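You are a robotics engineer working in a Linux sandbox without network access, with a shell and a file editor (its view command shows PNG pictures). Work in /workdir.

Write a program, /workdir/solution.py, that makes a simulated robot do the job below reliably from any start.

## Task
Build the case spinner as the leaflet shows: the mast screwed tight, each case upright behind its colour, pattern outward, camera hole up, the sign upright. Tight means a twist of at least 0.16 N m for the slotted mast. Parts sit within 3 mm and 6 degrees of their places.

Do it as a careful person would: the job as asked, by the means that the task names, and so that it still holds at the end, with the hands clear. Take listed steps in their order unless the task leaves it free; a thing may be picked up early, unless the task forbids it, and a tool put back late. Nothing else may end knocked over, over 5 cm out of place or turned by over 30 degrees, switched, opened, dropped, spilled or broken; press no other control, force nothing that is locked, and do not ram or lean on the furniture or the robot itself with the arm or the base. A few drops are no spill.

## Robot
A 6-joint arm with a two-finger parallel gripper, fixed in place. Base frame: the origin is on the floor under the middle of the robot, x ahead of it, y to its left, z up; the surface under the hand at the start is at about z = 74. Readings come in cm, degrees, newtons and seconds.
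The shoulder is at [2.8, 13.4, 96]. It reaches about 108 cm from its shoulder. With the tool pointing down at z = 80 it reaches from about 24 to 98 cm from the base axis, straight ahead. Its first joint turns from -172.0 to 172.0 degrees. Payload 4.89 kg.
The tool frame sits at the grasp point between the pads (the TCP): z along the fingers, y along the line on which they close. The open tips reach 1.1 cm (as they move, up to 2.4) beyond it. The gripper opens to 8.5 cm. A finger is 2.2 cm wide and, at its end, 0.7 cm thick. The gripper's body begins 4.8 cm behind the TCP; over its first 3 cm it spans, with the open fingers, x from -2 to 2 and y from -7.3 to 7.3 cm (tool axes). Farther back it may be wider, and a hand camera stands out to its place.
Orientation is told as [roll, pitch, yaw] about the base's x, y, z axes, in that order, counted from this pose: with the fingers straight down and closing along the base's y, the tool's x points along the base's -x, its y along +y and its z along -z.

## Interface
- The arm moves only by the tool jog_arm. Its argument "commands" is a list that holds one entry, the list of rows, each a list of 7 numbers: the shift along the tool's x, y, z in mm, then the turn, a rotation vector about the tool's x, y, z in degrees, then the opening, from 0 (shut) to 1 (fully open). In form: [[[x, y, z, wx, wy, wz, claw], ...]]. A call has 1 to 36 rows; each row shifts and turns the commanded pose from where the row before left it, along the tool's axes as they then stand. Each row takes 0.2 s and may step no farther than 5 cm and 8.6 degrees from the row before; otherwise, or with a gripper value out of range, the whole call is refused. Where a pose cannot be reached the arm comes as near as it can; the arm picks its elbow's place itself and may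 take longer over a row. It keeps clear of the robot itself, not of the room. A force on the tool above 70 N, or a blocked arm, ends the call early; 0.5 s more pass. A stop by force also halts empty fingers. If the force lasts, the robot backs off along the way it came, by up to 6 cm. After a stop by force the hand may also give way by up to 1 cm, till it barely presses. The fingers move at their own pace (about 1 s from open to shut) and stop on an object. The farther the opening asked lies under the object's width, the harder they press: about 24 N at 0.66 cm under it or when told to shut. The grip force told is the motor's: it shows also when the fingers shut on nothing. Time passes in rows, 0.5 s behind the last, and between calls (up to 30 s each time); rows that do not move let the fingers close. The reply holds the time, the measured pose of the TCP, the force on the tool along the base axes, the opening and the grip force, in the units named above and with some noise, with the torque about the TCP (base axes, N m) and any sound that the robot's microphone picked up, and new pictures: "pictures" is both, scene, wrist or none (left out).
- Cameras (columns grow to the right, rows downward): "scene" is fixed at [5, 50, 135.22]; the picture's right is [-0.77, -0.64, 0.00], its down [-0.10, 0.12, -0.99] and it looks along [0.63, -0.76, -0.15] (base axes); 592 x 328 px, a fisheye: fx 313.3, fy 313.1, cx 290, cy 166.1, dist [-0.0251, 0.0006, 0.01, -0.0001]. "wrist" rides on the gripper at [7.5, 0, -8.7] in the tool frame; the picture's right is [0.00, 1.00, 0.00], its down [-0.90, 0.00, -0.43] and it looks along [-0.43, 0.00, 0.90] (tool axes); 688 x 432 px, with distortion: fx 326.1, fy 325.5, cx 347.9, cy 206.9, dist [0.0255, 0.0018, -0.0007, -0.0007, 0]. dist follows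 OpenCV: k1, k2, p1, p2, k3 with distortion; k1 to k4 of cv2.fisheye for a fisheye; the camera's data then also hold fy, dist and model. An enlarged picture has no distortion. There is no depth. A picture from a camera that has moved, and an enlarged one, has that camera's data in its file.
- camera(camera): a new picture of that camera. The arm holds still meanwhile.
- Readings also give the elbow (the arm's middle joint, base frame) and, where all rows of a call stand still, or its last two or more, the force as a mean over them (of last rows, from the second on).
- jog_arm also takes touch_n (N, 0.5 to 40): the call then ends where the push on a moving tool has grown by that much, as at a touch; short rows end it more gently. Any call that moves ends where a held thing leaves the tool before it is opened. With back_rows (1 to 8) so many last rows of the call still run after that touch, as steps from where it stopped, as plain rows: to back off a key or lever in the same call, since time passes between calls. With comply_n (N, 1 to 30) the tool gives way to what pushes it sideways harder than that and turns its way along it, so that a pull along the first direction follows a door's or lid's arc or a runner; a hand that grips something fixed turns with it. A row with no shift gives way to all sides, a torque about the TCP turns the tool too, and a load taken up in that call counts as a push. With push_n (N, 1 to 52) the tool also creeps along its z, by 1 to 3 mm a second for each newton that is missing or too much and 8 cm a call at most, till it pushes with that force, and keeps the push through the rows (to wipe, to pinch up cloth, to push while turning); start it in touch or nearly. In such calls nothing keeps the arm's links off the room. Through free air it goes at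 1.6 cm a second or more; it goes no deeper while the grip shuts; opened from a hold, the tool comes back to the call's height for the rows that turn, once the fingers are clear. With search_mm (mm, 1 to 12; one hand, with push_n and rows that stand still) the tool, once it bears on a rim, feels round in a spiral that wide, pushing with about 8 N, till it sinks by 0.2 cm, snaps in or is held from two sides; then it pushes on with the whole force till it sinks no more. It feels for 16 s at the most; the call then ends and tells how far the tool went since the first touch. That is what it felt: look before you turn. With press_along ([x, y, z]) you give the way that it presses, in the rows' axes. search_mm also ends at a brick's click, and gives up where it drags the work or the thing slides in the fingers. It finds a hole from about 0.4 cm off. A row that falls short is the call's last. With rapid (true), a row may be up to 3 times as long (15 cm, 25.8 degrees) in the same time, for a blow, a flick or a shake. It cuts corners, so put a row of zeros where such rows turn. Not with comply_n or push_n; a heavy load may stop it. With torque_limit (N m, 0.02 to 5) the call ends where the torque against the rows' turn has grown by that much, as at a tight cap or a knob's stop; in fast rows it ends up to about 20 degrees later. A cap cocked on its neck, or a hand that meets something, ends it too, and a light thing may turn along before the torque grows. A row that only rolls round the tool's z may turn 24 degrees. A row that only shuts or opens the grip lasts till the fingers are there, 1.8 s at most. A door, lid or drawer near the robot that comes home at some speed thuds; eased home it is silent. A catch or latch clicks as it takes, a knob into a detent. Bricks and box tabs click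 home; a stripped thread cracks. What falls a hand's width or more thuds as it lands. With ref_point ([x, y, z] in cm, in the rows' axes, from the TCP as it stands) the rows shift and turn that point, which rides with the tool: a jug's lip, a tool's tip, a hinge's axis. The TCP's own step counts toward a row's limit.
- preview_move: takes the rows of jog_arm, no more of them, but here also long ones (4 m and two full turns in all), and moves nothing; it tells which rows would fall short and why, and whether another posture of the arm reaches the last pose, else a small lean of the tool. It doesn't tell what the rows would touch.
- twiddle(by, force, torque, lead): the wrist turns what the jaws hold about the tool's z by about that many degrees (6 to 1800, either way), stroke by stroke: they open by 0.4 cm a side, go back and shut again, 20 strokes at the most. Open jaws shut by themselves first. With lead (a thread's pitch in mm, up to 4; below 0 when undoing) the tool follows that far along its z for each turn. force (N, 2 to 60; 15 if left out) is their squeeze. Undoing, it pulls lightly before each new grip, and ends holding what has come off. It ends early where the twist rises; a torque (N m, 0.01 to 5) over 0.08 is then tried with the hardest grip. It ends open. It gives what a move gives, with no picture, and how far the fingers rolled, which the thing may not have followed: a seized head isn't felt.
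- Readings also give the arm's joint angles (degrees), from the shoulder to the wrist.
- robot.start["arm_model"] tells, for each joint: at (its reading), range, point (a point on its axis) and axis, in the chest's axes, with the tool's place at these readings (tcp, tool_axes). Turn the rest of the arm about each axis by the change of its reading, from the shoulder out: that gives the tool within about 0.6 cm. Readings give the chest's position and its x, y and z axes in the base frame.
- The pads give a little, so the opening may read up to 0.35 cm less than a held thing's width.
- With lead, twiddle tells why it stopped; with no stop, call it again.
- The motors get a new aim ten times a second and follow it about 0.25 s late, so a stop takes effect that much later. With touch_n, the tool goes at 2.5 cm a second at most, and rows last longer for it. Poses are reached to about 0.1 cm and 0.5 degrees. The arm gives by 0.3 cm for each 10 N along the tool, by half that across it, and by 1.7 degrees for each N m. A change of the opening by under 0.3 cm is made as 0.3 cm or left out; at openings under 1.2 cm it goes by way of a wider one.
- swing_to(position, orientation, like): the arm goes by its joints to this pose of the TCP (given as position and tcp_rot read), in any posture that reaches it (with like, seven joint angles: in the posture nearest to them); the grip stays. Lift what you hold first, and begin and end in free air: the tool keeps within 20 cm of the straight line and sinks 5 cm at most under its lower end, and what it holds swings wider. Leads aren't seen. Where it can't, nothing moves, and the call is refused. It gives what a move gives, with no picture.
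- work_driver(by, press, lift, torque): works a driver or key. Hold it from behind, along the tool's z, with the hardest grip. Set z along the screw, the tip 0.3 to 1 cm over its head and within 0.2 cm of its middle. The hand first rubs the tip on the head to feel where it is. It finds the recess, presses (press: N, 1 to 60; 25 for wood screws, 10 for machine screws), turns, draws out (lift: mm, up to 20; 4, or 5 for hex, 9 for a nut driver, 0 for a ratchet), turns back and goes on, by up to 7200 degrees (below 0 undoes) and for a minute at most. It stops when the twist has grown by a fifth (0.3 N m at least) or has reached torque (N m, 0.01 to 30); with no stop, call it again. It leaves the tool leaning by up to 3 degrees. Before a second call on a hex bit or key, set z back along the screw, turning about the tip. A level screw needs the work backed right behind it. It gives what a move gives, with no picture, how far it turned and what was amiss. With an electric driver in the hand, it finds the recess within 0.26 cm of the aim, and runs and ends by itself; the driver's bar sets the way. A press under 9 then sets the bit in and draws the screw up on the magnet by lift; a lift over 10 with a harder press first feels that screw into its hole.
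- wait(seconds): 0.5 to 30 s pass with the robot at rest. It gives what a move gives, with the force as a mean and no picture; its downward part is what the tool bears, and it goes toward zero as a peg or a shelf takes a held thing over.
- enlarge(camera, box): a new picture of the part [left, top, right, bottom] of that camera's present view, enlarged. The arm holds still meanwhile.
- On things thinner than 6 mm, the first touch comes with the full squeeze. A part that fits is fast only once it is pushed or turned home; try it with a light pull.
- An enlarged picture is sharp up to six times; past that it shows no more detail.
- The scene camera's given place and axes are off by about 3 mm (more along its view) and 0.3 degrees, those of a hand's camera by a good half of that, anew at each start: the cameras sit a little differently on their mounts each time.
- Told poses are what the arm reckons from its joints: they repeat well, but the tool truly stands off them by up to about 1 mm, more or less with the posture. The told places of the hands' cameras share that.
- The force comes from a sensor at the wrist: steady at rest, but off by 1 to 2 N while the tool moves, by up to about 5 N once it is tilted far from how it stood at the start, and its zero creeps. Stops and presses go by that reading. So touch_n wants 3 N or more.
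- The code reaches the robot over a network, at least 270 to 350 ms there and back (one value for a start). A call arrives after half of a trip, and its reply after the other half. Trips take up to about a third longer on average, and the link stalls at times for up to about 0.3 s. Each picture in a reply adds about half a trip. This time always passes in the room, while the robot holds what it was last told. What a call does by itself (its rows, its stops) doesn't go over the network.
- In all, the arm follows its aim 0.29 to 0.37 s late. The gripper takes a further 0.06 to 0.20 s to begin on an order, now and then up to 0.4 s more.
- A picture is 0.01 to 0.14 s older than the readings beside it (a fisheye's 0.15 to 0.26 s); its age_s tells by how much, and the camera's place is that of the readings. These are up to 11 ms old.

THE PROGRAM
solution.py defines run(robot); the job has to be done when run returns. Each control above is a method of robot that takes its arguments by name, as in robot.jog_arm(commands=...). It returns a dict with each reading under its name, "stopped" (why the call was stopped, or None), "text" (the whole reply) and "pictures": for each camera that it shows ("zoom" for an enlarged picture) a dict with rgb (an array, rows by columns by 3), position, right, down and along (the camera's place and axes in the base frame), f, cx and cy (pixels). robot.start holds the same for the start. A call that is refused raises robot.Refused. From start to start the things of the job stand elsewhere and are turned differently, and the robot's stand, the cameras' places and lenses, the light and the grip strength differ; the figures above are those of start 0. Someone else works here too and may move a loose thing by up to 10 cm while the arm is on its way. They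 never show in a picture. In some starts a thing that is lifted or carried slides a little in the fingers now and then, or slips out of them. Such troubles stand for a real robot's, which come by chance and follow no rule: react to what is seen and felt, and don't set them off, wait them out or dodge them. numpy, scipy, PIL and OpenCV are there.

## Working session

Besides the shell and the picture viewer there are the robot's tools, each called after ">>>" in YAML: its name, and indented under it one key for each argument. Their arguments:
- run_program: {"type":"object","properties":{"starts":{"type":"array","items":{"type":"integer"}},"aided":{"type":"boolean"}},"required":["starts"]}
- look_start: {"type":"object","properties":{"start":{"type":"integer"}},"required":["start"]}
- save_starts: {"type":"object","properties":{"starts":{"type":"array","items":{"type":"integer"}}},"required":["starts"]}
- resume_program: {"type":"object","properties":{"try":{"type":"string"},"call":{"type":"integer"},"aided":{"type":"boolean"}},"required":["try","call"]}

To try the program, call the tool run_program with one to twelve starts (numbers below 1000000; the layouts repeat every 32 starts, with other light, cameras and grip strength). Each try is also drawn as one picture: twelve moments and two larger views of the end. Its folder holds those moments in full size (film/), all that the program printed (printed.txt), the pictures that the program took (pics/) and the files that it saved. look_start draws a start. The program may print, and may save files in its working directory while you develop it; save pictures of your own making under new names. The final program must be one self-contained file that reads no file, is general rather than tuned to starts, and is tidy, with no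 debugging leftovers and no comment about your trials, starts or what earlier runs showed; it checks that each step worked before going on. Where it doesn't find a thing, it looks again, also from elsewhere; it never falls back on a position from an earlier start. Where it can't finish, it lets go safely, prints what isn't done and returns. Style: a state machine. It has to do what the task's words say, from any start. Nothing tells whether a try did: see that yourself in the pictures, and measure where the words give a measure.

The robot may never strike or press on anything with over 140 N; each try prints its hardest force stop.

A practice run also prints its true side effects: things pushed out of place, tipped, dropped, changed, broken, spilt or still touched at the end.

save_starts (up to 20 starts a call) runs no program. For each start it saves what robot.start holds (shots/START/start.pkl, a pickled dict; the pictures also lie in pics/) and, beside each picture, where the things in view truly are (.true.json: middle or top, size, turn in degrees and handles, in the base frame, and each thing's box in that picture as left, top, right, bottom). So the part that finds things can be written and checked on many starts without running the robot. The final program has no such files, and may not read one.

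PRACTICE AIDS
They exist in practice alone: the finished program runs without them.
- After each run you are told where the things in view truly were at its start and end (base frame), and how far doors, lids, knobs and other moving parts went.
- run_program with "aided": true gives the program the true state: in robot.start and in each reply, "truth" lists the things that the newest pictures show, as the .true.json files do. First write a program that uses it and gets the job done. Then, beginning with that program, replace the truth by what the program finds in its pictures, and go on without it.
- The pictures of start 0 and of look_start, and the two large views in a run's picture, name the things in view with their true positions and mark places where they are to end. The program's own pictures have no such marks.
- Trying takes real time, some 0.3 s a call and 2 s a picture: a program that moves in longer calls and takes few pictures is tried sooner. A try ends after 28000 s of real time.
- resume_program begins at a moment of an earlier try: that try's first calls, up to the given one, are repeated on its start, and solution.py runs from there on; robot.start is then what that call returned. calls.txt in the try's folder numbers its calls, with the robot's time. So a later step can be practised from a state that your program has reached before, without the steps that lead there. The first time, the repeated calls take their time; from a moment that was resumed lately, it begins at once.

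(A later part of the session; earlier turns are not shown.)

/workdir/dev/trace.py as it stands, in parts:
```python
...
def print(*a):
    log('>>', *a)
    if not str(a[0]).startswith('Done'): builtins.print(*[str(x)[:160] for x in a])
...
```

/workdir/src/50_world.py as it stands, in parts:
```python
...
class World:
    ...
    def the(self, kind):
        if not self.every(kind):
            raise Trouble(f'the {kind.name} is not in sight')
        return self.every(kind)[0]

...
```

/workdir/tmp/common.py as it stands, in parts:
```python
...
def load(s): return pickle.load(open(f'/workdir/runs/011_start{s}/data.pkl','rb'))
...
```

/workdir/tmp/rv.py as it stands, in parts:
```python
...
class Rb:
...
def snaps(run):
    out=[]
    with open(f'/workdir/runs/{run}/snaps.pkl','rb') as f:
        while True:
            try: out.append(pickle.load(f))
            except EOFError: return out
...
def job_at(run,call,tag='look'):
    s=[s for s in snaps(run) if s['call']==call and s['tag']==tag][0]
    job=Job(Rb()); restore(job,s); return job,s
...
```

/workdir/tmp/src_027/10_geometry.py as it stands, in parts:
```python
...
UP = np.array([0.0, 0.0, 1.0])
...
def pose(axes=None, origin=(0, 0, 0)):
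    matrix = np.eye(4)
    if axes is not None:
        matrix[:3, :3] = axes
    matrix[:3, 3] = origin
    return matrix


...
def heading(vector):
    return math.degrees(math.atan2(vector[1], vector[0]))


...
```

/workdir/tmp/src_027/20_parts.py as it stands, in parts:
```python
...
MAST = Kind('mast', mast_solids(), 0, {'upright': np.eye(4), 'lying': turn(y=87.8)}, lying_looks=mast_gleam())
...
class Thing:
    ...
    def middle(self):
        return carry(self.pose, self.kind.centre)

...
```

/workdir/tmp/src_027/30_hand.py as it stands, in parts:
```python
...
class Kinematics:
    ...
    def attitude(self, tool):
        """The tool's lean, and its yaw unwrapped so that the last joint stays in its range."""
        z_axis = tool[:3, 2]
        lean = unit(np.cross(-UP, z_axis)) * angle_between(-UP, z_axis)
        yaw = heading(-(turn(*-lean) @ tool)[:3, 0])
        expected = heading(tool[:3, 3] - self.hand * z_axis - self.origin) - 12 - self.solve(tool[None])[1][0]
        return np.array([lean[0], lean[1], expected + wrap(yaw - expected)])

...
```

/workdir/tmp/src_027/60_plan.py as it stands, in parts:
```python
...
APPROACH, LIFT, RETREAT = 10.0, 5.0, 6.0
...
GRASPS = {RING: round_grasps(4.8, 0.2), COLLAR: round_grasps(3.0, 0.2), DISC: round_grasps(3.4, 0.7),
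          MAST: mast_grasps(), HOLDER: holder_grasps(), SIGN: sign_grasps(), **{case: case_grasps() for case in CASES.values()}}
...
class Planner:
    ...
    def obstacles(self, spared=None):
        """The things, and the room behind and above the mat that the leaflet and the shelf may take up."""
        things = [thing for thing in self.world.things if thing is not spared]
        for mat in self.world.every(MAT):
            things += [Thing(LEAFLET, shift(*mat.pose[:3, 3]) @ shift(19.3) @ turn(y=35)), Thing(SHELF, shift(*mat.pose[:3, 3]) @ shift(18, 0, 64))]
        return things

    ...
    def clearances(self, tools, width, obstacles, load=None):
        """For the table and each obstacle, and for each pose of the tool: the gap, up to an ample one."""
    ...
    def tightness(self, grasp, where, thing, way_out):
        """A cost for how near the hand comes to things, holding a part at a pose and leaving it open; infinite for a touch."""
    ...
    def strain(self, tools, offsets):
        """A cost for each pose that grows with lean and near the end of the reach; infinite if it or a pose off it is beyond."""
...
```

```bash
cd /workdir && cat tmp/rv.py tmp/lg.sh; cat dev/trace.py; python tmp/st.py 027_start162 all | head -40
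```

```text
exec(open('/workdir/tmp/common.py').read()); exec(open('/workdir/dev/snap.py').read())
import json,os,functools
class Rb:
    class Refused(Exception): pass
    start=pickle.load(open('/workdir/shots/0/start.pkl','rb'))
@functools.cache
def snaps(run):
    out=[]
    with open(f'/workdir/runs/{run}/snaps.pkl','rb') as f:
        while True:
            try: out.append(pickle.load(f))
            except EOFError: return out
def picture(run,call):
    P=sorted((p for p in glob.glob(f'/workdir/runs/{run}/pics/*.png') if '/000_' not in p),key=lambda p:int(os.path.basename(p).split('_')[0]))
    L=[s['call'] for s in snaps(run) if s['tag']=='look']
    p=P[L.index(call)-len(L)]
    d=json.load(open(p[:-4]+'.json')); d['rgb']=cv2.imread(p)[...,::-1]
    return d
def job_at(run,call,tag='look'):
    s=[s for s in snaps(run) if s['call']==call and s['tag']==tag][0]
    job=Job(Rb()); restore(job,s); return job,s
def at(run,call):
    job,s=job_at(run,call)
    v=View(picture(run,call),job.camera,s['told'],s['width'])
    if job.is_carrying: job.plan.thing.pose=v.tool@inverse(job.plan.grasp.tool)
    return job,v
def looks(run,tag):
    """calls of looks made in a state"""
    out=[]; cur=None
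    for s in snaps(run):
        if s['tag']!='look': cur=s['tag']
        elif cur==tag: out.append(s['call'])
    return out
if __name__=='__main__':
    sc=int(sys.argv[1]); ims=[]
    for a in sys.argv[2:]:
        run,call=a.split(':'); raw=call.endswith('r'); job,v=at(run,int(call.rstrip('r')))
        T=[t for t in job.world.things if not t.is_lost]
        im=draw(v,[] if raw else T,T,sc=sc); cv2.putText(im,a,(5,20),0,0.6,(0,255,255),2); ims.append(im)
    sheet(ims,2 if sc==1 else 1)
#!/bin/sh
# lg.sh RUN FROM TO : compact log
sed -n "${2:-1},${3:-200}p" /workdir/runs/$1*/log.txt | sed -E 's/ +/ /g; s/\[ /[/g; s/ \]/]/g; s/([^0-9])0\./\1./g; s/ cpu=[0-9]+//; s/jog_arm t=[0-9]+ //' | grep -v "^CHOOSE\|^REACH\|^CARRY\|^RELEASE\|^CHECK\|^START\|times; it has" | cut -c1-${4:-190}

np.set_printoptions(suppress=True, linewidth=220, precision=2)
DEV = dict(calls=0, truth=[], snaps=[], job=None, indent='')
def log(*a):
    with open('log.txt', 'a') as f: builtins.print(*a, file=f)
def print(*a):
    log('>>', *a)
    if not str(a[0]).startswith('Done'): builtins.print(*[str(x)[:160] for x in a])
def dump(tag, **more):
    DEV['snaps'].append(dict(tag=tag, call=DEV['calls'], **more, **snapshot(DEV['job'])))
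    with open('snaps.pkl', 'ab') as f: pickle.dump(DEV['snaps'].pop(), f)
KNOWN = ('joints allow', 'joints allow a turn', 'fingers rolled', 'taken', 'time', 'position', 'tcp_rot', 'wrist_', 'width', 'grasp_force', 'joint angles', 'elbow', 'chest', 'mean force', 'stop', 'strokes', 'picture', 'wrist', 'truth')
class Proxy:
    def __init__(s, robot): s.robot, s.start, s.Refused = robot, robot.start, robot.Refused
    def __getattr__(s, name):
        def f(**k):
            r = getattr(s.robot, name)(**k); DEV['calls'] += 1
            if r.get('truth') and r.get('pictures'): DEV['truth'] = r['truth']
            if r.get('stopped') or name not in ('jog_arm', 'camera', 'enlarge') or 'touch_n' in k or 'push_n' in k:
                log(f"    [{DEV['calls']}] {name} t={r['time']:.0f} p={r['position']} F={r['wrist_force']} w={r['width']}", (r.get('stopped') or '').replace('the force on the tool changed by as much as was asked', 'TOUCH').split('; the commanded')[0][:200],
                    [l for l in r['text'].split('\n') if l.strip() and not l.strip().startswith(KNOWN)] or '')
            elif any(l.strip() and not l.strip().startswith(KNOWN) for l in r['text'].split('\n')): log(f"    [{DEV['calls']}]", [l[:200] for l in r['text'].split('\n') if l.strip() and not l.strip().startswith(KNOWN)])
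            return r
        return f
def terr(thing):
    t = nearest_truth(thing, DEV['truth'])
    if not t or thing.kind is MAT: return ''
    ref = [x for x in DEV['truth'] if x['name'] == 'spinner foot']
    dy = '' if thing.kind.period == 0 else ' dyaw %.1f' % wrap(heading(thing.pose[:3, 0]) - t['yaw'] - (90 if thing.kind.name in ('disc', 'spinner') else 0))
    return f"err {thing.middle - t['centre']}{dy} tilt {angle_between(thing.pose[:3, 2], UP):.1f}/{t['tilt']}"
def _wrap_state(name):
    inner = getattr(Job, name)
    def f(job):
        log(f"{name.upper()} call={DEV['calls']} t={job.arm.reading['time']:.0f} cpu={_time.process_time():.0f}")
        dump(name)
        try: r = inner(job)
        except (Trouble, job.robot.Refused): raise
        except Exception: log(traceback.format_exc()); raise
        if name == 'choose' and r is State.REACH:
            p = job.plan; tool = p.thing.pose @ p.grasp.tool
            log(f"  plan {job.step.name if job.step else 'DETOUR ' + p.thing.kind.name} cost={p.cost:.1f} from {p.thing.middle} {p.thing.rest} att={job.arm.kinematics.attitude(tool)} to att={job.arm.kinematics.attitude(p.goal @ p.grasp.tool)} tcp={p.grasp.tool[:3, 3]} w={p.grasp.width} open={p.grasp.opening:.1f}")
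        if name == 'take': log(f'  width {job.arm.width}')
        if name in ('survey', 'search'):
            log('  missing', [k.name for k in job.world.missing()], 'cam', job.camera.error[:3, 3], rotation_vector(job.camera.error[:3, :3]))
        return r
    setattr(Job, name, f)
for _s in State:
    if _s is not State.END: _wrap_state(_s.value)
_look = Job.look
def look(job, *a, **k):
    v = _look(job, *a, **k); dump('look'); return v
Job.look = look
_closer = Job.look_closer
def look_closer(job, *a):
    v = _closer(job, *a); dump('look'); return v
Job.look_closer = look_closer
_fit = World.fit
NAMES = {id(v): k for k, v in globals().items() if isinstance(v, tuple) and len(v) == 6 and k.isupper()}
def fit(world, thing, views, spread, *a, **o):
    import sys
    f = _fit(world, thing, views, spread, *a, **o); caller = sys._getframe(1).f_code.co_name
    if caller in ('follow', 'follow_spinner', 'reach', 'locate') or (caller == 'is_gone' and f.count > 30 and f.support < 0.45):
        fr = o.get('frame', thing.pose); d = inverse(fr) @ f.pose @ inverse(thing.pose) @ fr
        log(f"  fit[{DEV['calls']}] {thing.kind.name} {NAMES.get(id(spread))} {'SITS ' * (caller == 'locate')}{'GONE? ' * (caller == 'is_gone')}s={f.support:.2f} n={f.count} d={d[:3, 3]} r={rotation_vector(d[:3, :3]).round(1)} {terr(f.thing)}")
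    if 'frame' in o and caller != 'locate': DEV.setdefault('grips', []).append(f)
    return f
World.fit = fit
_grip = Job.measure_grip
def measure_grip(job, view):
    DEV['grips'] = []; p = job.plan; nominal = Thing(p.thing.kind, view.tool @ inverse(p.grasp.tool)); before = p.grasp.tool
    try: _grip(job, view)
    finally:
        firm = DEV['grips'][0]; slid = max(DEV['grips'][1:] or [firm], key=lambda f: f.all_round)
        rel = lambda f: (lambda d: f"{f.all_round:.2f} d={d[:3, 3]} r={rotation_vector(d[:3, :3]).round(1)}")(inverse(view.tool) @ f.pose @ inverse(nominal.pose) @ view.tool)
        t = nearest_truth(nominal, DEV['truth'])
        tr = '' if not t else f"true {(t['centre'] - nominal.middle) @ view.tool[:3, :3]} tilt {t['tilt']}"
        log(f"  grip[{DEV['calls']}] w={job.arm.width} firm {rel(firm)} | {'SLID' if p.grasp.tool is not before else 'slid'} {rel(slid)} | {tr}")
Job.measure_grip = measure_grip
_height = Job.height
def height(job):
    r = _height(job)
    if DEV.get('h') != DEV['calls']: log(f'  height {r:.2f} off={(job.plan.thing.pose - job.plan.goal)[:2, 3]}')
    DEV['h'] = DEV['calls']; return r
Job.height = height
_slot = slot_heading
def slot_heading(views, top):
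    r = _slot(views, top); t = [x for x in DEV['truth'] if x['name'] == 'slotted mast']
    log(f"  slot {wrap(2 * (r + heading(top[:3, 0]))) / 2:.1f} true {t and t[0]['yaw']}"); return r
_take = Job.take
def take(job):
    log('  at pick:', terr(job.plan.thing)); return _take(job)
Job.take = take
RESUME = None
MOST_SETBACKS = 7
def run(robot):
    proxy = Proxy(robot)
    if RESUME:
        import base64
        s = min(pickle.loads(base64.b64decode(RESUME)), key=lambda s: abs(s['time'] - robot.start['time'])); proxy.start = s['start']
    job = DEV['job'] = Job(proxy)
    st = {k: v for k, v in proxy.start.items() if k != 'truth'}
    st['pictures'] = {c: {k: v for k, v in p.items() if k != 'rgb'} for c, p in st['pictures'].items()}
    dump('start', start=st)
    if RESUME:
        restore(job, s); DEV['calls'] = s['call']; job.arm.reading = robot.start
        job.survey = lambda: (s['pre'] and eval(s['pre'][0])(job)) or State(s['tag'])
    job.run()
    log(f"END t={job.arm.reading['time']:.0f} cpu={_time.process_time():.0f} setbacks={job.setbacks}")
== 027_start162
ring c3.0 @28 h-0.00 s=.79 [.01 .02 -.02] [-.1 -.6 .]
disc c0.4 @53 h3.52 h3.51 h-0.04 s=.92 [-.04 .06 -.03] [-.1 -.4 -1.1]
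collar c3.3 @79 h-0.08 s=.91 [-.01 -. -.09] [. -.7 .] !!CHOOSE: there is no way to put the mast on the post
END t=362 cpu=33 setbacks=7
```

```bash
cd /workdir && sh tmp/lg.sh 027_start162 1 90 200 | tail -60 | head -40; python - <<'E'
exec(open('/workdir/tmp/rv.py').read().split("if __name__")[0])
print([(s['call'],s['tag']) for s in snaps('027_start162')][-70:-30])
E
```

```text
 width 4.81
LOWER call=35 t=91
 grip[36] w=4.81 firm .88 d=[. .02 .02] r=[-.1 .2 -.] | slid .88 d=[. .02 .02] r=[-.1 .2 -.] | true [-. -.16 -.02] tilt 0
 fit[36] spinner ON_THE_POST s=.91 n=82 d=[-. -.02 -.] r=[-. . -.] err [11.32 -27.07 2.24] tilt .1/0
 grip[38] w=4.81 firm .90 d=[.01 .02 .02] r=[-.1 .1 .] | slid .90 d=[.01 .02 .02] r=[-.1 .1 .] | true [.02 -.13 -.07] tilt 0
 fit[38] spinner ON_THE_POST s=.91 n=79 d=[.01 .03 -.01] r=[-. . -.] err [11.32 -27.04 2.24] tilt .1/0
 [40] p=[74.45, 6.55, 79.01] F=[-.5, .0, .3] w=4.81 
 [41] p=[74.47, 6.56, 78.32] F=[.0, .5, .6] w=4.81 stopped in row 6: TOUCH 
 height -.00 off=[-. .]
 fit[49] spinner ON_THE_POST s=.91 n=220 d=[-. -. -.01] r=[. . -.] err [11.32 -27.05 2.24] tilt .1/0
 fit[49] ring SEATED SITS s=.79 n=106 d=[.01 .02 -.02] r=[-.1 -.6 .] err [.03 .17 .03] tilt .5/0
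>> Done: the ring on the post
 plan the disc on the post cost=.4 from [63.18 33.84 76.1] upright att=[-.02 . 24.51] to att=[-. .08 .01] tcp=[. . 3.09] w=3.4 open=5.8
 fit[53] disc SEATED s=.93 n=532 d=[-.01 -. -.02] r=[.1 -.1 .] err [. .1 -.06] dyaw -.5 tilt .2/0
 at pick: err [-. .09 -.03] dyaw -.5 tilt .0/0
TAKE call=53 t=126
 [56] p=[63.15, 33.75, 77.76] F=[.0, .5, .6] w=5.8 
 fit[57] disc AT_HAND s=.91 n=414 d=[-.01 -.03 -.] r=[-. -.1 .] err [-.01 .13 -.04] dyaw -.5 tilt .1/0
 width 3.41
LOWER call=60 t=146
 grip[61] w=3.41 firm .93 d=[-. .02 .01] r=[.1 .1 .1] | slid .93 d=[-. .02 .01] r=[.1 .1 .1] | true [.05 -.11 .] tilt 0
 grip[63] w=3.41 firm .91 d=[-. .02 .01] r=[.1 .1 .1] | slid .91 d=[-. .02 .01] r=[.1 .1 .1] | true [-. -.13 -.03] tilt 0
 [65] p=[74.58, 6.59, 83.39] F=[.1, .2, -1.3] w=3.41 stopped in row 19: TOUCH 
 height 3.52 off=[.11 -.]
 grip[66] w=3.41 firm .94 d=[-.05 .02 .01] r=[.1 1.7 .2] | slid .94 d=[-.07 .02 .] r=[.1 2. .1] | true [.03 -.05 .01] tilt 2
 height 3.51 off=[.1 -.01]
 [67] p=[74.53, 6.48, 79.84] F=[-.3, 1.1, .3] w=3.41 stopped in row 3: it sank and bears again, or is held from two sides ['the tool went since the first touch: [.05, -.11, -.04]']
 height -.04 off=[.04 -.08]
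 fit[75] spinner ON_THE_POST s=.00 n=0 d=[. . .] r=[. -. -.] err [.02 .16 .15] tilt .1/0
 fit[75] disc SEATED SITS s=.92 n=853 d=[-.04 .06 -.03] r=[-.1 -.4 -1.1] err [.07 .09 -.04] dyaw -.1 tilt .4/0
>> Done: the disc on the post
 plan the collar on the post cost=3.3 from [70.39 18.04 75.23] upright att=[-. . -60.16] to att=[-. .08 .01] tcp=[. . 2.63] w=3.0 open=5.4
 fit[79] collar SEATED s=.69 n=48 d=[-. .01 .03] r=[.2 -.1 -.] err [-.01 .15 .06] tilt .2/0
 at pick: err [-. .14 .03] tilt .0/0
TAKE call=79 t=187
 [82] p=[70.42, 17.92, 77.35] F=[.3, .2, -.2] w=5.43 
 fit[83] collar AT_HAND s=.76 n=80 d=[.02 .02 -.01] r=[. . -.] err [.01 .16 .02] tilt .0/0
 width 2.96
LOWER call=86 t=206
 grip[87] w=2.96 firm .73 d=[-.06 .01 .01] r=[-.2 .1 .] | slid .73 d=[-.06 .01 .01] r=[-.2 .1 .] | true [-.02 -.1 -.04] tilt 1
[(105, 'look'), (105, 'choose'), (105, 'review'), (107, 'look'), (109, 'look'), (111, 'look'), (111, 'choose'), (111, 'recover'), (111, 'choose'), (111, 'search'), (113, 'look'), (115, 'look'), (117, 'look'), (117, 'choose'), (117, 'review'), (119, 'look'), (121, 'look'), (123, 'look'), (123, 'choose'), (123, 'recover'), (123, 'choose'), (123, 'search'), (125, 'look'), (127, 'look'), (129, 'look'), (129, 'choose'), (129, 'review'), (131, 'look'), (133, 'look'), (135, 'look'), (135, 'choose'), (135, 'recover'), (135, 'choose'), (135, 'search'), (137, 'look'), (139, 'look'), (141, 'look'), (141, 'choose'), (141, 'review'), (143, 'look')]
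```

```bash
cd /workdir && OMP_NUM_THREADS=1 python tmp/rv.py 1 027_start162:113 027_start162:115 027_start162:117 027_start162:109 && OMP_NUM_THREADS=1 python - <<'E'
exec(open('/workdir/tmp/rv.py').read().split("if __name__")[0])
Rb.start=snaps('027_start162')[0]['start']; 
st=pickle.load(open('/workdir/shots/0/start.pkl','rb')); Rb.start['pictures']=st['pictures']
job,s=job_at('027_start162',111,'choose')
for t in job.world.things: print(t.kind.name,t.middle.round(1),t.rest,round(heading(t.pose[:3,2 if t.kind is MAST else 0])),t.is_lost)
E
```

```text
mat [74.6  6.8 74.4] upright 0 False
foot [74.5  6.6 78.3] upright 0 False
disc [74.5  6.6 78.2] upright 179 False
blue case [85.8 38.6 82.2] upright -90 False
rack [86.  38.6 76. ] upright -90 False
pink case [ 85.8 -13.4  82.2] upright -90 False
rack [ 86.1 -13.4  76. ] upright -90 False
orange case [85.8 26.7 82.2] upright -90 False
rack [86.  26.7 76. ] upright -90 False
green case [ 85.9 -25.4  82.2] upright -90 False
rack [ 86.1 -25.4  76. ] upright -90 False
holder [54.5 -9.3 74.9] on its back 85 False
holder [ 68.9 -33.4  77.6] upright -8 False
holder [ 73.2 -21.6  77.8] upright 88 False
holder [ 61.2 -24.7  77.8] upright 47 False
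sign [ 78.1 -21.3  77.8] upright 90 False
rack [ 78.1 -21.3  75.5] upright 90 False
ring [74.5  6.6 76.4] upright 0 False
collar [74.5  6.6 79.9] upright 60 False
peg [78.1 -7.4 75.3] upright 0 False
mast [76.5 -5.7 76.2] lying -8 False
```

View /workdir/tmp/a.png

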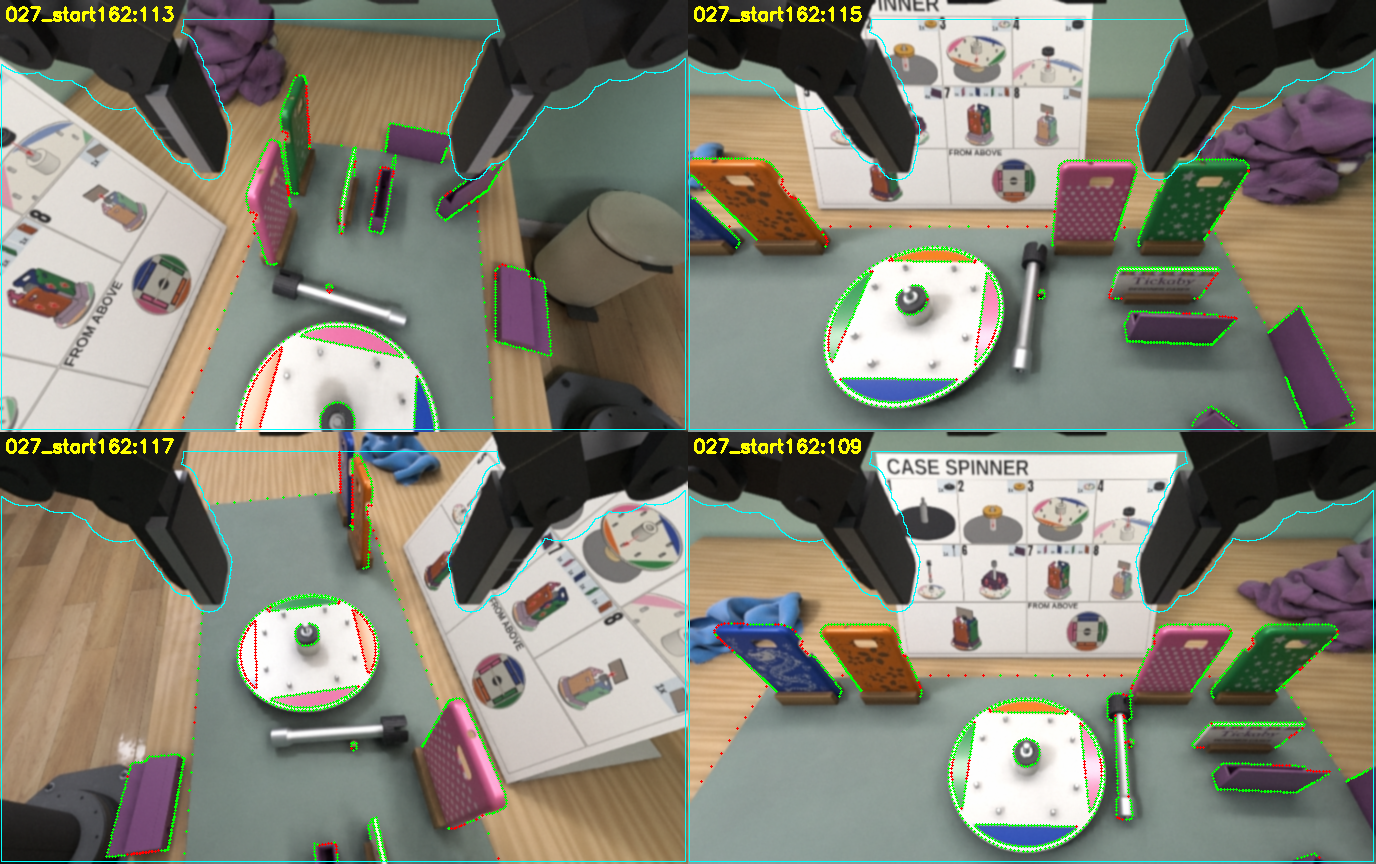

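```bash
cd /workdir && cat > tmp/q1.py <<'E'
exec(open('/workdir/tmp/rv.py').read().split("if __name__")[0])
def use(run):
    Rb.start=snaps(run)[0]['start']; st=pickle.load(open('/workdir/shots/0/start.pkl','rb')); Rb.start['pictures']=st['pictures']
E
OMP_NUM_THREADS=1 python - <<'E'
exec(open('/workdir/tmp/q1.py').read())
use('027_start162')
job,s=job_at('027_start162',111,'choose')
P=job.planner; m=job.world.the(MAST); print(m.pose.round(2))
others=P.obstacles(m)
for g in GRASPS[MAST][48:]:
    tool=m.pose@g.tool
    st=P.strain(tool[None],[LIFT*UP,-APPROACH*tool[None][:,:3,2]])[0]
    if st==math.inf: continue
    op=P.clearances([tool],g.opening,others+[m]).min(1)
    i=op.argmin()
    print(g.tool[:3,3].round(1), job.arm.kinematics.attitude(tool).round(), round(st,2), round(P.tightness(g,m.pose,m,-tool[:3,2]),2), (['table']+[o.kind.name for o in others+[m]])[i], op[i].round(2))
E
```

```text
[[ 0.04  0.14  0.99 68.72]
 [-0.    0.99 -0.14 -4.57]
 [-1.    0.    0.04 75.89]
 [ 0.    0.    0.    1.  ]]
[-1.6  0.   5.1] [ 5. 32. -8.] 0.91 inf disc -0.52
[-1.6  0.   6.4] [ 5. 32. -8.] 1.23 inf pink case -0.7
[-1.7  0.   4.3] [ 2. 13. -8.] 0.21 inf disc -0.49
[-1.7  0.   5.6] [ 2. 13. -8.] 0.21 inf disc -0.54
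[-1.7  0.   7.1] [ 2. 13. -8.] 0.21 inf disc -0.46
[-1.7  0.   8.6] [ 2. 13. -8.] 0.21 inf disc 0.0
[-1.7  0.  10.1] [ 2. 13. -8.] 0.21 inf peg 0.02
[-1.7  0.  11.6] [ 2. 13. -8.] 0.21 inf pink case -0.28
[-1.5  0.   3.7] [-0. -2. -8.] 0.06 inf disc -0.58
[-1.5  0.   5. ] [-0. -2. -8.] 0.06 inf disc -0.53
[-1.5  0.   6.5] [-0. -2. -8.] 0.06 inf disc -0.47
[-1.5  0.   8. ] [-0. -2. -8.] 0.06 inf disc -0.16
[-1.5  0.   9.5] [-0. -2. -8.] 0.06 inf peg -0.02
[-1.5  0.  11. ] [-0. -2. -8.] 0.06 inf peg 0.21
[-1.7  0.   3.1] [ -2. -17.  -8.] 0.28 inf disc -0.5
[-1.7  0.   4.4] [ -2. -17.  -8.] 0.28 inf disc -0.54
[-1.7  0.   5.9] [ -2. -17.  -8.] 0.28 inf disc -0.47
[-1.7  0.   7.4] [ -2. -17.  -8.] 0.28 inf disc -0.29
[-1.7  0.   8.9] [ -2. -17.  -8.] 0.28 inf peg 0.06
[-1.7  0.  10.4] [ -2. -17.  -8.] 0.28 inf peg 0.14
[-1.7  0.   2.4] [ -4. -32.  -8.] 0.51 inf disc -0.54
[-1.7  0.   3.7] [ -4. -32.  -8.] 0.51 inf disc -0.52
[-1.7  0.   5.2] [ -4. -32.  -8.] 0.51 inf disc -0.56
[-1.7  0.   6.7] [ -4. -32.  -8.] 0.51 inf disc -0.4
[-1.7  0.   8.2] [ -4. -32.  -8.] 0.51 inf disc 0.02
[-1.7  0.   9.7] [ -4. -32.  -8.] 0.51 inf peg 0.12
```

```bash
cd /workdir && sh tmp/lg.sh 027_start163 1 400 210 | sed -n '/mast/,$p' | head -90
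```

```text
 plan DETOUR mast cost=1.7 from [68.11 -3.8 76.2] lying att=[5.54 -16.23 18.54] to att=[8.6 -14.9 30.] tcp=[-1.66 . 10.35] w=1.6 open=3.6
 fit[101] mast SEATED s=.81 n=171 d=[-.1 .07 .12] r=[.3 1. -.] err [-.09 .08 -.05] tilt 88.8/88
 at pick: err [-.2 .02 -.02] tilt 87.8/88
TAKE call=101 t=238
 [104] p=[70.51, -3.12, 77.73] F=[.8, -.2, .1] w=3.6 
 fit[105] mast AT_HAND s=.81 n=181 d=[.01 .06 .06] r=[.3 .1 .] err [-.15 .06 -.04] tilt 87.9/88
 width 1.58
LOWER call=108 t=260
 grip[109] w=1.55 firm .62 d=[-.1 .04 -.01] r=[-.2 -. -.7] | SLID .78 d=[-.54 .01 -1.71] r=[. -8.1 .4] | true [-.08 -.07 -.04] tilt 88
 grip[111] w=1.55 firm .76 d=[.06 .02 -.] r=[. -.1 .2] | slid .79 d=[.06 .02 .01] r=[.1 -.7 .2] | true [.64 -.15 1.35] tilt 94
 [113] p=[62.32, 46.63, 77.81] F=[-1.4, -1.0, 1.9] w=1.55 stopped in row 5: TOUCH 
 height 1.74 off=[.06 -.07]
 grip[114] w=1.55 firm .66 d=[.05 .02 -.] r=[. -.1 .2] | SLID .80 d=[.16 .02 -.09] r=[. -7.2 .1] | true [.69 -.12 1.5] tilt 90
 height .57 off=[-.02 -.08]
 plan DETOUR mast cost=3.1 from [60.37 45.71 76.22] lying att=[-16.4 28.41 30.] to att=[27.5 -47.63 30.] tcp=[-1.63 . 5.14] w=1.6 open=3.6
 fit[122] mast SEATED s=.92 n=188 d=[-.13 .13 .03] r=[.6 1. -.] err [-.2 .05 -.03] tilt 88.8/88
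 plan DETOUR mast cost=3.1 from [59.61 45.79 76.18] lying att=[-17.18 27.95 31.55] to att=[27.5 -47.63 30.] tcp=[-1.63 . 5.14] w=1.6 open=3.6
 fit[126] mast SEATED s=.92 n=190 d=[-.11 .13 .01] r=[.5 .6 .] err [-.19 .06 .02] tilt 88.4/88
 at pick: err [-.16 . -.02] tilt 87.8/88
TAKE call=126 t=291
 [129] p=[57.26, 44.3, 77.55] F=[.6, -1.2, -1.0] w=3.64 
 fit[130] mast AT_HAND s=.88 n=113 d=[-.01 .14 -.12] r=[.8 . -.] err [-.28 -.04 -.01] tilt 87.8/88
 width 1.58
LOWER call=133 t=312
 grip[134] w=1.58 firm .56 d=[-.21 .11 -.] r=[1.5 -. -2.1] | SLID .79 d=[-1.01 .08 .43] r=[.4 22.5 -.9] | true [-.89 -.08 1.55] tilt 22
 [135] p=[58.69, 44.58, 82.31] F=[.4, .7, -2.2] w=1.58 stopped in row 8: the arm was blocked (forearm on something outside) ['the forearm leant on something, up to 61 N', 'hardest press of base, trunk or arm so
>> Trouble in state LOWER: the arm was stopped: stopped in row 8: the arm was blocked (forearm on something outside); the commanded pose is now the measured one
RECOVER call=135 t=315
 [136] ['the forearm leant on something, up to 12 N', 'hardest press of base, trunk or arm so far: 36 N']
LOWER call=136 t=322
 grip[137] w=1.58 firm .56 d=[-.07 .02 -.01] r=[-.1 -. .4] | SLID .93 d=[.79 . -1.59] r=[-.3 -9. 1.] | true [-.1 -.19 -.11] tilt 88
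 [138] ['hardest press of base, trunk or arm so far: 36 N']
 grip[139] w=1.58 firm .92 d=[.1 -. .] r=[-.1 -. .3] | slid .92 d=[.09 -. .09] r=[-.1 2.9 .4] | true [-.57 -.17 1.68] tilt 90
 [140] ['hardest press of base, trunk or arm so far: 36 N']
 [141] p=[57.58, 43.88, 78.0] F=[.8, -.6, .1] w=1.58 stopped in row 5: TOUCH ['hardest press of base, trunk or arm so far: 36 N']
 height 1.61 off=[.07 -.02]
 grip[142] w=1.58 firm .88 d=[.14 -.01 .] r=[-.1 -. .1] | slid .91 d=[.25 -.02 .16] r=[-.1 -12.4 .1] | true [-.48 -.22 1.51] tilt 88
 height 1.60 off=[.07 -.01]
 [143] ['hardest press of base, trunk or arm so far: 36 N']
 grip[144] w=1.58 firm .90 d=[.14 .01 .] r=[-.1 -. .4] | slid .93 d=[.17 -. .02] r=[-.1 -4. .3] | true [-.53 -.17 1.44] tilt 88
 [145] ['hardest press of base, trunk or arm so far: 36 N']
 [146] p=[57.63, 44.02, 77.97] F=[.1, -1.5, .4] w=1.58 stopped in row 5: TOUCH ['hardest press of base, trunk or arm so far: 36 N']
 height 1.59 off=[.11 .09]
 grip[147] w=1.58 firm .92 d=[.14 -. .01] r=[-. -. .1] | slid .93 d=[.22 -.01 .27] r=[. -12.6 -.1] | true [-.49 -.13 1.47] tilt 88
 height 1.58 off=[.11 .09]
 [148] ['hardest press of base, trunk or arm so far: 36 N']
 grip[149] w=1.58 firm .90 d=[.14 .01 .] r=[-.1 -. .4] | slid .93 d=[.13 .02 .11] r=[-.1 2.2 .4] | true [-.47 -.13 1.47] tilt 88
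 [150] ['hardest press of base, trunk or arm so far: 36 N']
 [151] p=[57.63, 43.92, 77.97] F=[1.2, -1.1, .3] w=1.58 stopped in row 5: TOUCH ['hardest press of base, trunk or arm so far: 36 N']
 height 1.58 off=[.13 .01]
 grip[152] w=1.58 firm .88 d=[.14 -.01 .01] r=[-. -. .1] | slid .92 d=[.02 -.02 .45] r=[. -.9 -.1] | true [-.49 -.13 1.49] tilt 88
 height 1.60 off=[.11 -.]
 [153] ['hardest press of base, trunk or arm so far: 36 N']
 [154] ['hardest press of base, trunk or arm so far: 36 N']
 [155] ['hardest press of base, trunk or arm so far: 36 N']
REVIEW call=155 t=344
 [156] ['hardest press of base, trunk or arm so far: 36 N']
 [157] ['hardest press of base, trunk or arm so far: 36 N']
 [159] ['hardest press of base, trunk or arm so far: 36 N']
 [161] ['hardest press of base, trunk or arm so far: 36 N']
 fit[162] spinner ON_THE_POST s=.84 n=1073 d=[-.01 .03 -.] r=[. -. -.] err [-.15 .07 -.] dyaw -.1 tilt .1/0
 plan DETOUR mast cost=3.1 from [60.37 45.71 76.22] lying att=[-16.4 28.41 30.] to att=[27.5 -47.63 30.] tcp=[-1.63 . 6.44] w=1.6 open=3.6
 [163] ['hardest press of base, trunk or arm so far: 36 N']
 [165] ['hardest press of base, trunk or arm so far: 36 N']
 fit[166] mast SEATED s=.92 n=187 d=[-.09 .11 .01] r=[.5 .6 .] err [-.18 -.01 -.01] tilt 88.5/88
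 at pick: err [-.16 -.05 -.02] tilt 87.8/88
TAKE call=166 t=366
 [167] ['hardest press of base, trunk or arm so far: 36 N']
 [168] ['hardest press of base, trunk or arm so far: 36 N']
 [169] p=[59.05, 44.86, 77.63] F=[1.2, -1.3, -.7] w=3.6 ['hardest press of base, trunk or arm so far: 36 N']
 fit[170] mast AT_HAND s=.92 n=123 d=[-.01 .12 -.11] r=[.4 . -.] err [-.3 -.05 -.02] tilt 87.8/88
 [171] ['hardest press of base, trunk or arm so far: 36 N']
 [172] ['hardest press of base, trunk or arm so far: 36 N']
 width 1.58
 [173] ['hardest press of base, trunk or arm so far: 36 N']
LOWER call=173 t=388
 grip[174] w=1.58 firm .58 d=[-.06 .1 .] r=[1.3 . -1.8] | SLID .81 d=[-.84 .08 .25] r=[.4 18.7 -.6] | true [-.62 -.08 .9] tilt 19
 [175] p=[58.49, 44.61, 84.47] F=[.2, .0, -3.0] w=1.58 stopped in row 9: the arm was blocked (forearm on something outside) ['the forearm leant on something, up to 81 N', 'hardest press of base, trunk or arm so
>> Trouble in state LOWER: the arm was stopped: stopped in row 9: the arm was blocked (forearm on something outside); the commanded pose is now the measured one
RECOVER call=175 t=392
 [176] ['hardest press of base, trunk or arm so far: 79 N']
LOWER call=176 t=399
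 grip[177] w=1.58 firm .74 d=[.05 .01 -.01] r=[-.3 . 1.1] | SLID .85 d=[.29 . -1.33] r=[-.3 .6 1.] | true [-.05 -.22 -.06] tilt 88
 [178] ['hardest press of base, trunk or arm so far: 79 N']
 grip[179] w=1.58 firm .92 d=[.02 .01 .] r=[-. -. .1] | slid .89 d=[.25 . -.32] r=[-. -9.5 .1] | true [-.42 -.23 1.27] tilt 88
 [180] ['hardest press of base, trunk or arm so far: 79 N']
 [181] p=[58.62, 44.43, 78.05] F=[.9, -1.0, .0] w=1.58 stopped in row 10: TOUCH ['hardest press of base, trunk or arm so far: 79 N']
 height 1.36 off=[.03 -.09]
 grip[182] w=1.58 firm .91 d=[.02 -. .] r=[.1 -.1 -.2] | slid .93 d=[.23 -.02 .18] r=[.2 -12.3 -.4] | true [-.42 -.22 1.26] tilt 88
 height 1.34 off=[.01 -.06]
```

```bash
cd /workdir && for f in runs/0[12]*/log.txt; do awk -v f=$f '/plan DETOUR mast/{p=$0; g=0} /plan the|plan DETOUR [^m]/{p=""} p!="" && /grip\[/ && g<1 {g++; sub(/.*from/,"",p); print f, p; print "      ", $0}' $f; done | sed -E 's/ +/ /g; s/\[ /[/g; s/ \]/]/g; s/([^0-9])0\./\1./g; s/runs\///; s/\/log.txt//' | cut -c1-200; cat dev/snap.py
```

```text
015_start99 [68.41 -3.85 76.18] lying att=[.82 -2.04 18.53] to att=[1.1 -1.91 30.] tcp=[-1.46 . 11.] w=1.6 open=3.6
 grip[131] w=1.57 firm .54 d=[.04 -.06 .01] r=[-. .1 -.6] | slid .44 d=[-1.32 . 2.12] r=[. -16.3 -.4] | true [.05 .06 .01] tilt 88
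017_start130 [76.73 -5.46 76.23] lying att=[-.12 -2.18 -6.87] to att=[1.1 -1.91 30.] tcp=[-1.46 . 11.] w=1.6 open=3.6
 grip[111] w=1.57 firm .75 d=[.1 .01 .] r=[-. .2 .4] | slid .79 d=[.17 .01 -.55] r=[.1 6.2 .3] | true [.08 .05 -.05] tilt 88
017_start130 [66.7 38.56 76.18] lying att=[-16.4 28.41 30.] to att=[27.5 -47.63 30.] tcp=[-1.63 . 5.14] w=1.6 open=3.6
 grip[131] w=1.59 firm .78 d=[-.13 -. -.01] r=[.1 -. -.2] | slid .77 d=[-.03 -. -.13] r=[.1 -1.3 -.1] | true [-.14 -.01 -.18] tilt 1
017_start131 [68.36 -4.04 76.21] lying att=[5.57 -16.24 18.62] to att=[8.6 -14.9 30.] tcp=[-1.66 . 10.35] w=1.6 open=3.6
 grip[109] w=1.6 firm .70 d=[.05 . .] r=[.1 .2 .4] | slid .79 d=[-.18 -.01 -.47] r=[.1 6. .3] | true [-.03 .09 -.05] tilt 88
017_start131 [56.59 43.44 76.18] lying att=[-16.4 28.41 30.] to att=[27.5 -47.63 30.] tcp=[-1.63 . 7.94] w=1.6 open=3.6
 grip[129] w=1.6 firm .80 d=[-.13 -.02 -.01] r=[.1 -.1 -.1] | slid .81 d=[.02 -.02 -.19] r=[.1 -1.6 -.2] | true [-.22 .07 -.11] tilt 0
017_start149 [67.17 5. 76.18] lying att=[16.03 -28.63 29.38] to att=[27.5 47.63 -30.] tcp=[-1.63 . 10.94] w=1.6 open=3.6
 grip[131] w=1.6 firm .85 d=[-.01 .02 .04] r=[-.1 .1 -.2] | slid .87 d=[-.01 .02 .06] r=[-.1 .2 -.1] | true [-.05 -.14 .02] tilt 0
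017_start154 [68.17 .64 76.19] lying att=[-8.8 -9.35 -43.52] to att=[-. -12.8 -.] tcp=[-1.66 . 7.15] w=1.6 open=3.6
 grip[61] w=1.56 firm .83 d=[.01 .02 .] r=[. -.4 .1] | slid .83 d=[. .02 -.1] r=[. -1.2 .1] | true [-.06 -.07 -.] tilt 88
017_start154 [56.49 2.78 76.18] lying att=[-. -32.8 -.] to att=[27.5 47.63 -30.] tcp=[-1.63 . 6.44] w=1.6 open=3.6
 grip[129] w=1.56 firm .56 d=[-.02 .02 .02] r=[. -.3 .] | slid .66 d=[-.28 -.01 .46] r=[.1 -.7 .1] | true [-.11 -.09 .] tilt 0
017_start156 [75.66 2.71 76.2] lying att=[9.88 -8.18 50.88] to att=[-6.4 -11.09 -30.] tcp=[-1.66 . 11.65] w=1.6 open=3.6
 grip[61] w=1.6 firm .75 d=[.02 .04 .03] r=[-.2 -.3 -.8] | slid .80 d=[.01 .03 .06] r=[-.2 -.9 -.8] | true [-.02 .05 .01] tilt 87
017_start156 [64.69 -14.25 76.18] lying att=[-19.84 -26.14 -37.1] to att=[47.63 27.5 -60.] tcp=[-1.63 . 10.94] w=1.6 open=3.6
 grip[139] w=1.6 firm .81 d=[. -. .02] r=[.2 -.4 .3] | slid .81 d=[-. . .04] r=[.2 -.5 .2] | true [-.11 .03 -.16] tilt 0
017_start157 [69.7 -6.38 76.21] lying att=[-2.04 -32.78 -3.51] to att=[-47.63 27.5 60.] tcp=[-1.63 . 6.44] w=1.6 open=3.6
 grip[112] w=1.59 firm .61 d=[. -.01 .04] r=[-.1 -1. -.2] | slid .66 d=[.03 -.04 .3] r=[. .5 -.] | true [.05 .03 -.07] tilt 1
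027_start163 [68.11 -3.8 76.2] lying att=[5.54 -16.23 18.54] to att=[8.6 -14.9 30.] tcp=[-1.66 . 10.35] w=1.6 open=3.6
 grip[109] w=1.55 firm .62 d=[-.1 .04 -.01] r=[-.2 -. -.7] | SLID .78 d=[-.54 .01 -1.71] r=[. -8.1 .4] | true [-.08 -.07 -.04] tilt 88
027_start163 [59.61 45.79 76.18] lying att=[-17.18 27.95 31.55] to att=[27.5 -47.63 30.] tcp=[-1.63 . 5.14] w=1.6 open=3.6
 grip[134] w=1.58 firm .56 d=[-.21 .11 -.] r=[1.5 -. -2.1] | SLID .79 d=[-1.01 .08 .43] r=[.4 22.5 -.9] | true [-.89 -.08 1.55] tilt 22
027_start163 [60.37 45.71 76.22] lying att=[-16.4 28.41 30.] to att=[27.5 -47.63 30.] tcp=[-1.63 . 6.44] w=1.6 open=3.6
 grip[174] w=1.58 firm .58 d=[-.06 .1 .] r=[1.3 . -1.8] | SLID .81 d=[-.84 .08 .25] r=[.4 18.7 -.6] | true [-.62 -.08 .9] tilt 19
027_start163 [60.37 45.71 76.22] lying att=[-16.4 28.41 30.] to att=[27.5 -47.63 30.] tcp=[-1.63 . 5.14] w=1.6 open=3.6
 grip[214] w=1.58 firm .47 d=[-.21 -.01 -.01] r=[.3 -.1 -.4] | SLID .78 d=[-1.01 .08 .39] r=[.3 22.4 -.9] | true [-.92 -.1 1.56] tilt 22
027_start163 [60.37 45.71 76.22] lying att=[-16.4 28.41 30.] to att=[27.5 -47.63 30.] tcp=[-1.63 . 6.44] w=1.6 open=3.6
 grip[254] w=1.58 firm .63 d=[-.13 .1 -.] r=[.9 -. -1.3] | SLID .78 d=[-.72 .08 .12] r=[.3 11.8 -.6] | true [-.62 -.14 .52] tilt 12
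027_start181 [67.06 4.81 76.18] lying att=[16.05 -28.62 29.43] to att=[27.5 47.63 -30.] tcp=[-1.63 . 10.94] w=1.6 open=3.6
 grip[155] w=1.59 firm .43 d=[-.04 .02 .05] r=[-.5 -.5 -.7] | SLID .84 d=[-.05 -.01 .28] r=[-.1 .4 -.2] | true [-.2 .11 .25] tilt 1
027_start188 [75.65 2.64 76.19] lying att=[33.11 -27.17 50.82] to att=[22.5 38.97 -30.] tcp=[-1.5 . 11.27] w=1.6 open=3.6
 grip[61] w=1.6 firm .76 d=[.03 -.01 .02] r=[-.2 .1 -.2] | slid .82 d=[.04 -.01 .07] r=[-.2 .6 -.2] | true [.01 .07 -.11] tilt 0
027_start189 [69.71 -6.38 76.21] lying att=[-1.91 -32.79 -3.28] to att=[27.5 47.63 -30.] tcp=[-1.63 . 6.44] w=1.6 open=3.6
 grip[110] w=1.6 firm .71 d=[-.01 .02 .04] r=[-. -.6 -.1] | slid .66 d=[-.12 -.01 .2] r=[.1 -.8 .2] | true [.06 .02 -.16] tilt 0

import pickle, builtins, time as _time, traceback
KINDS = dict(mat=MAT, foot=FOOT, ring=RING, collar=COLLAR, disc=DISC, mast=MAST, holder=HOLDER, peg=MAST_PEG, crack=CASE_RACK, srack=SIGN_RACK, sign=SIGN, **CASES)
def kind_key(k): return [n for n in KINDS if KINDS[n] is k][0]
def snapshot(job):
    T = job.world.things
    ix = lambda t: T.index(t) if t in T else None
    p = job.plan
    return dict(things=[(kind_key(t.kind), t.pose.copy(), ix(t.base), t.is_lost) for t in T], parts=[ix(s.part) for s in job.steps],
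                cam=(job.camera.mount, job.camera.error, job.camera.tint), carrying=job.is_carrying, way_out=job.way_out, step=job.steps.index(job.step) if job.step else None,
                plan=None if p is None or ix(p.thing) is None else (ix(p.thing), dict(vars(p.grasp)), p.goal, p.rise, p.cost),
                arm=(job.arm.aim, job.arm.offset, job.arm.opening), told=job.arm.told, width=job.arm.width, time=job.arm.reading['time'])
def restore(job, s):
    T = job.world.things; T[:] = [Thing(KINDS[k], p) for k, p, _, _ in s['things']]
    for t, (_, _, b, lost) in zip(T, s['things']): t.base, t.is_lost = (None if b is None else T[b]), lost
    for st, i in zip(job.steps, s['parts']): st.part = None if i is None else T[i]
    job.camera.mount, job.camera.error, job.camera.tint = s['cam']
    job.is_carrying, job.way_out, job.step = s['carrying'], s['way_out'], None if s['step'] is None else job.steps[s['step']]
    if s['plan']:
        g = Grasp.__new__(Grasp); vars(g).update({'clings': False} | s['plan'][1]); job.plan = Plan(T[s['plan'][0]], g, *s['plan'][2:])
    job.arm.aim, job.arm.offset, job.arm.opening = s['arm']
```

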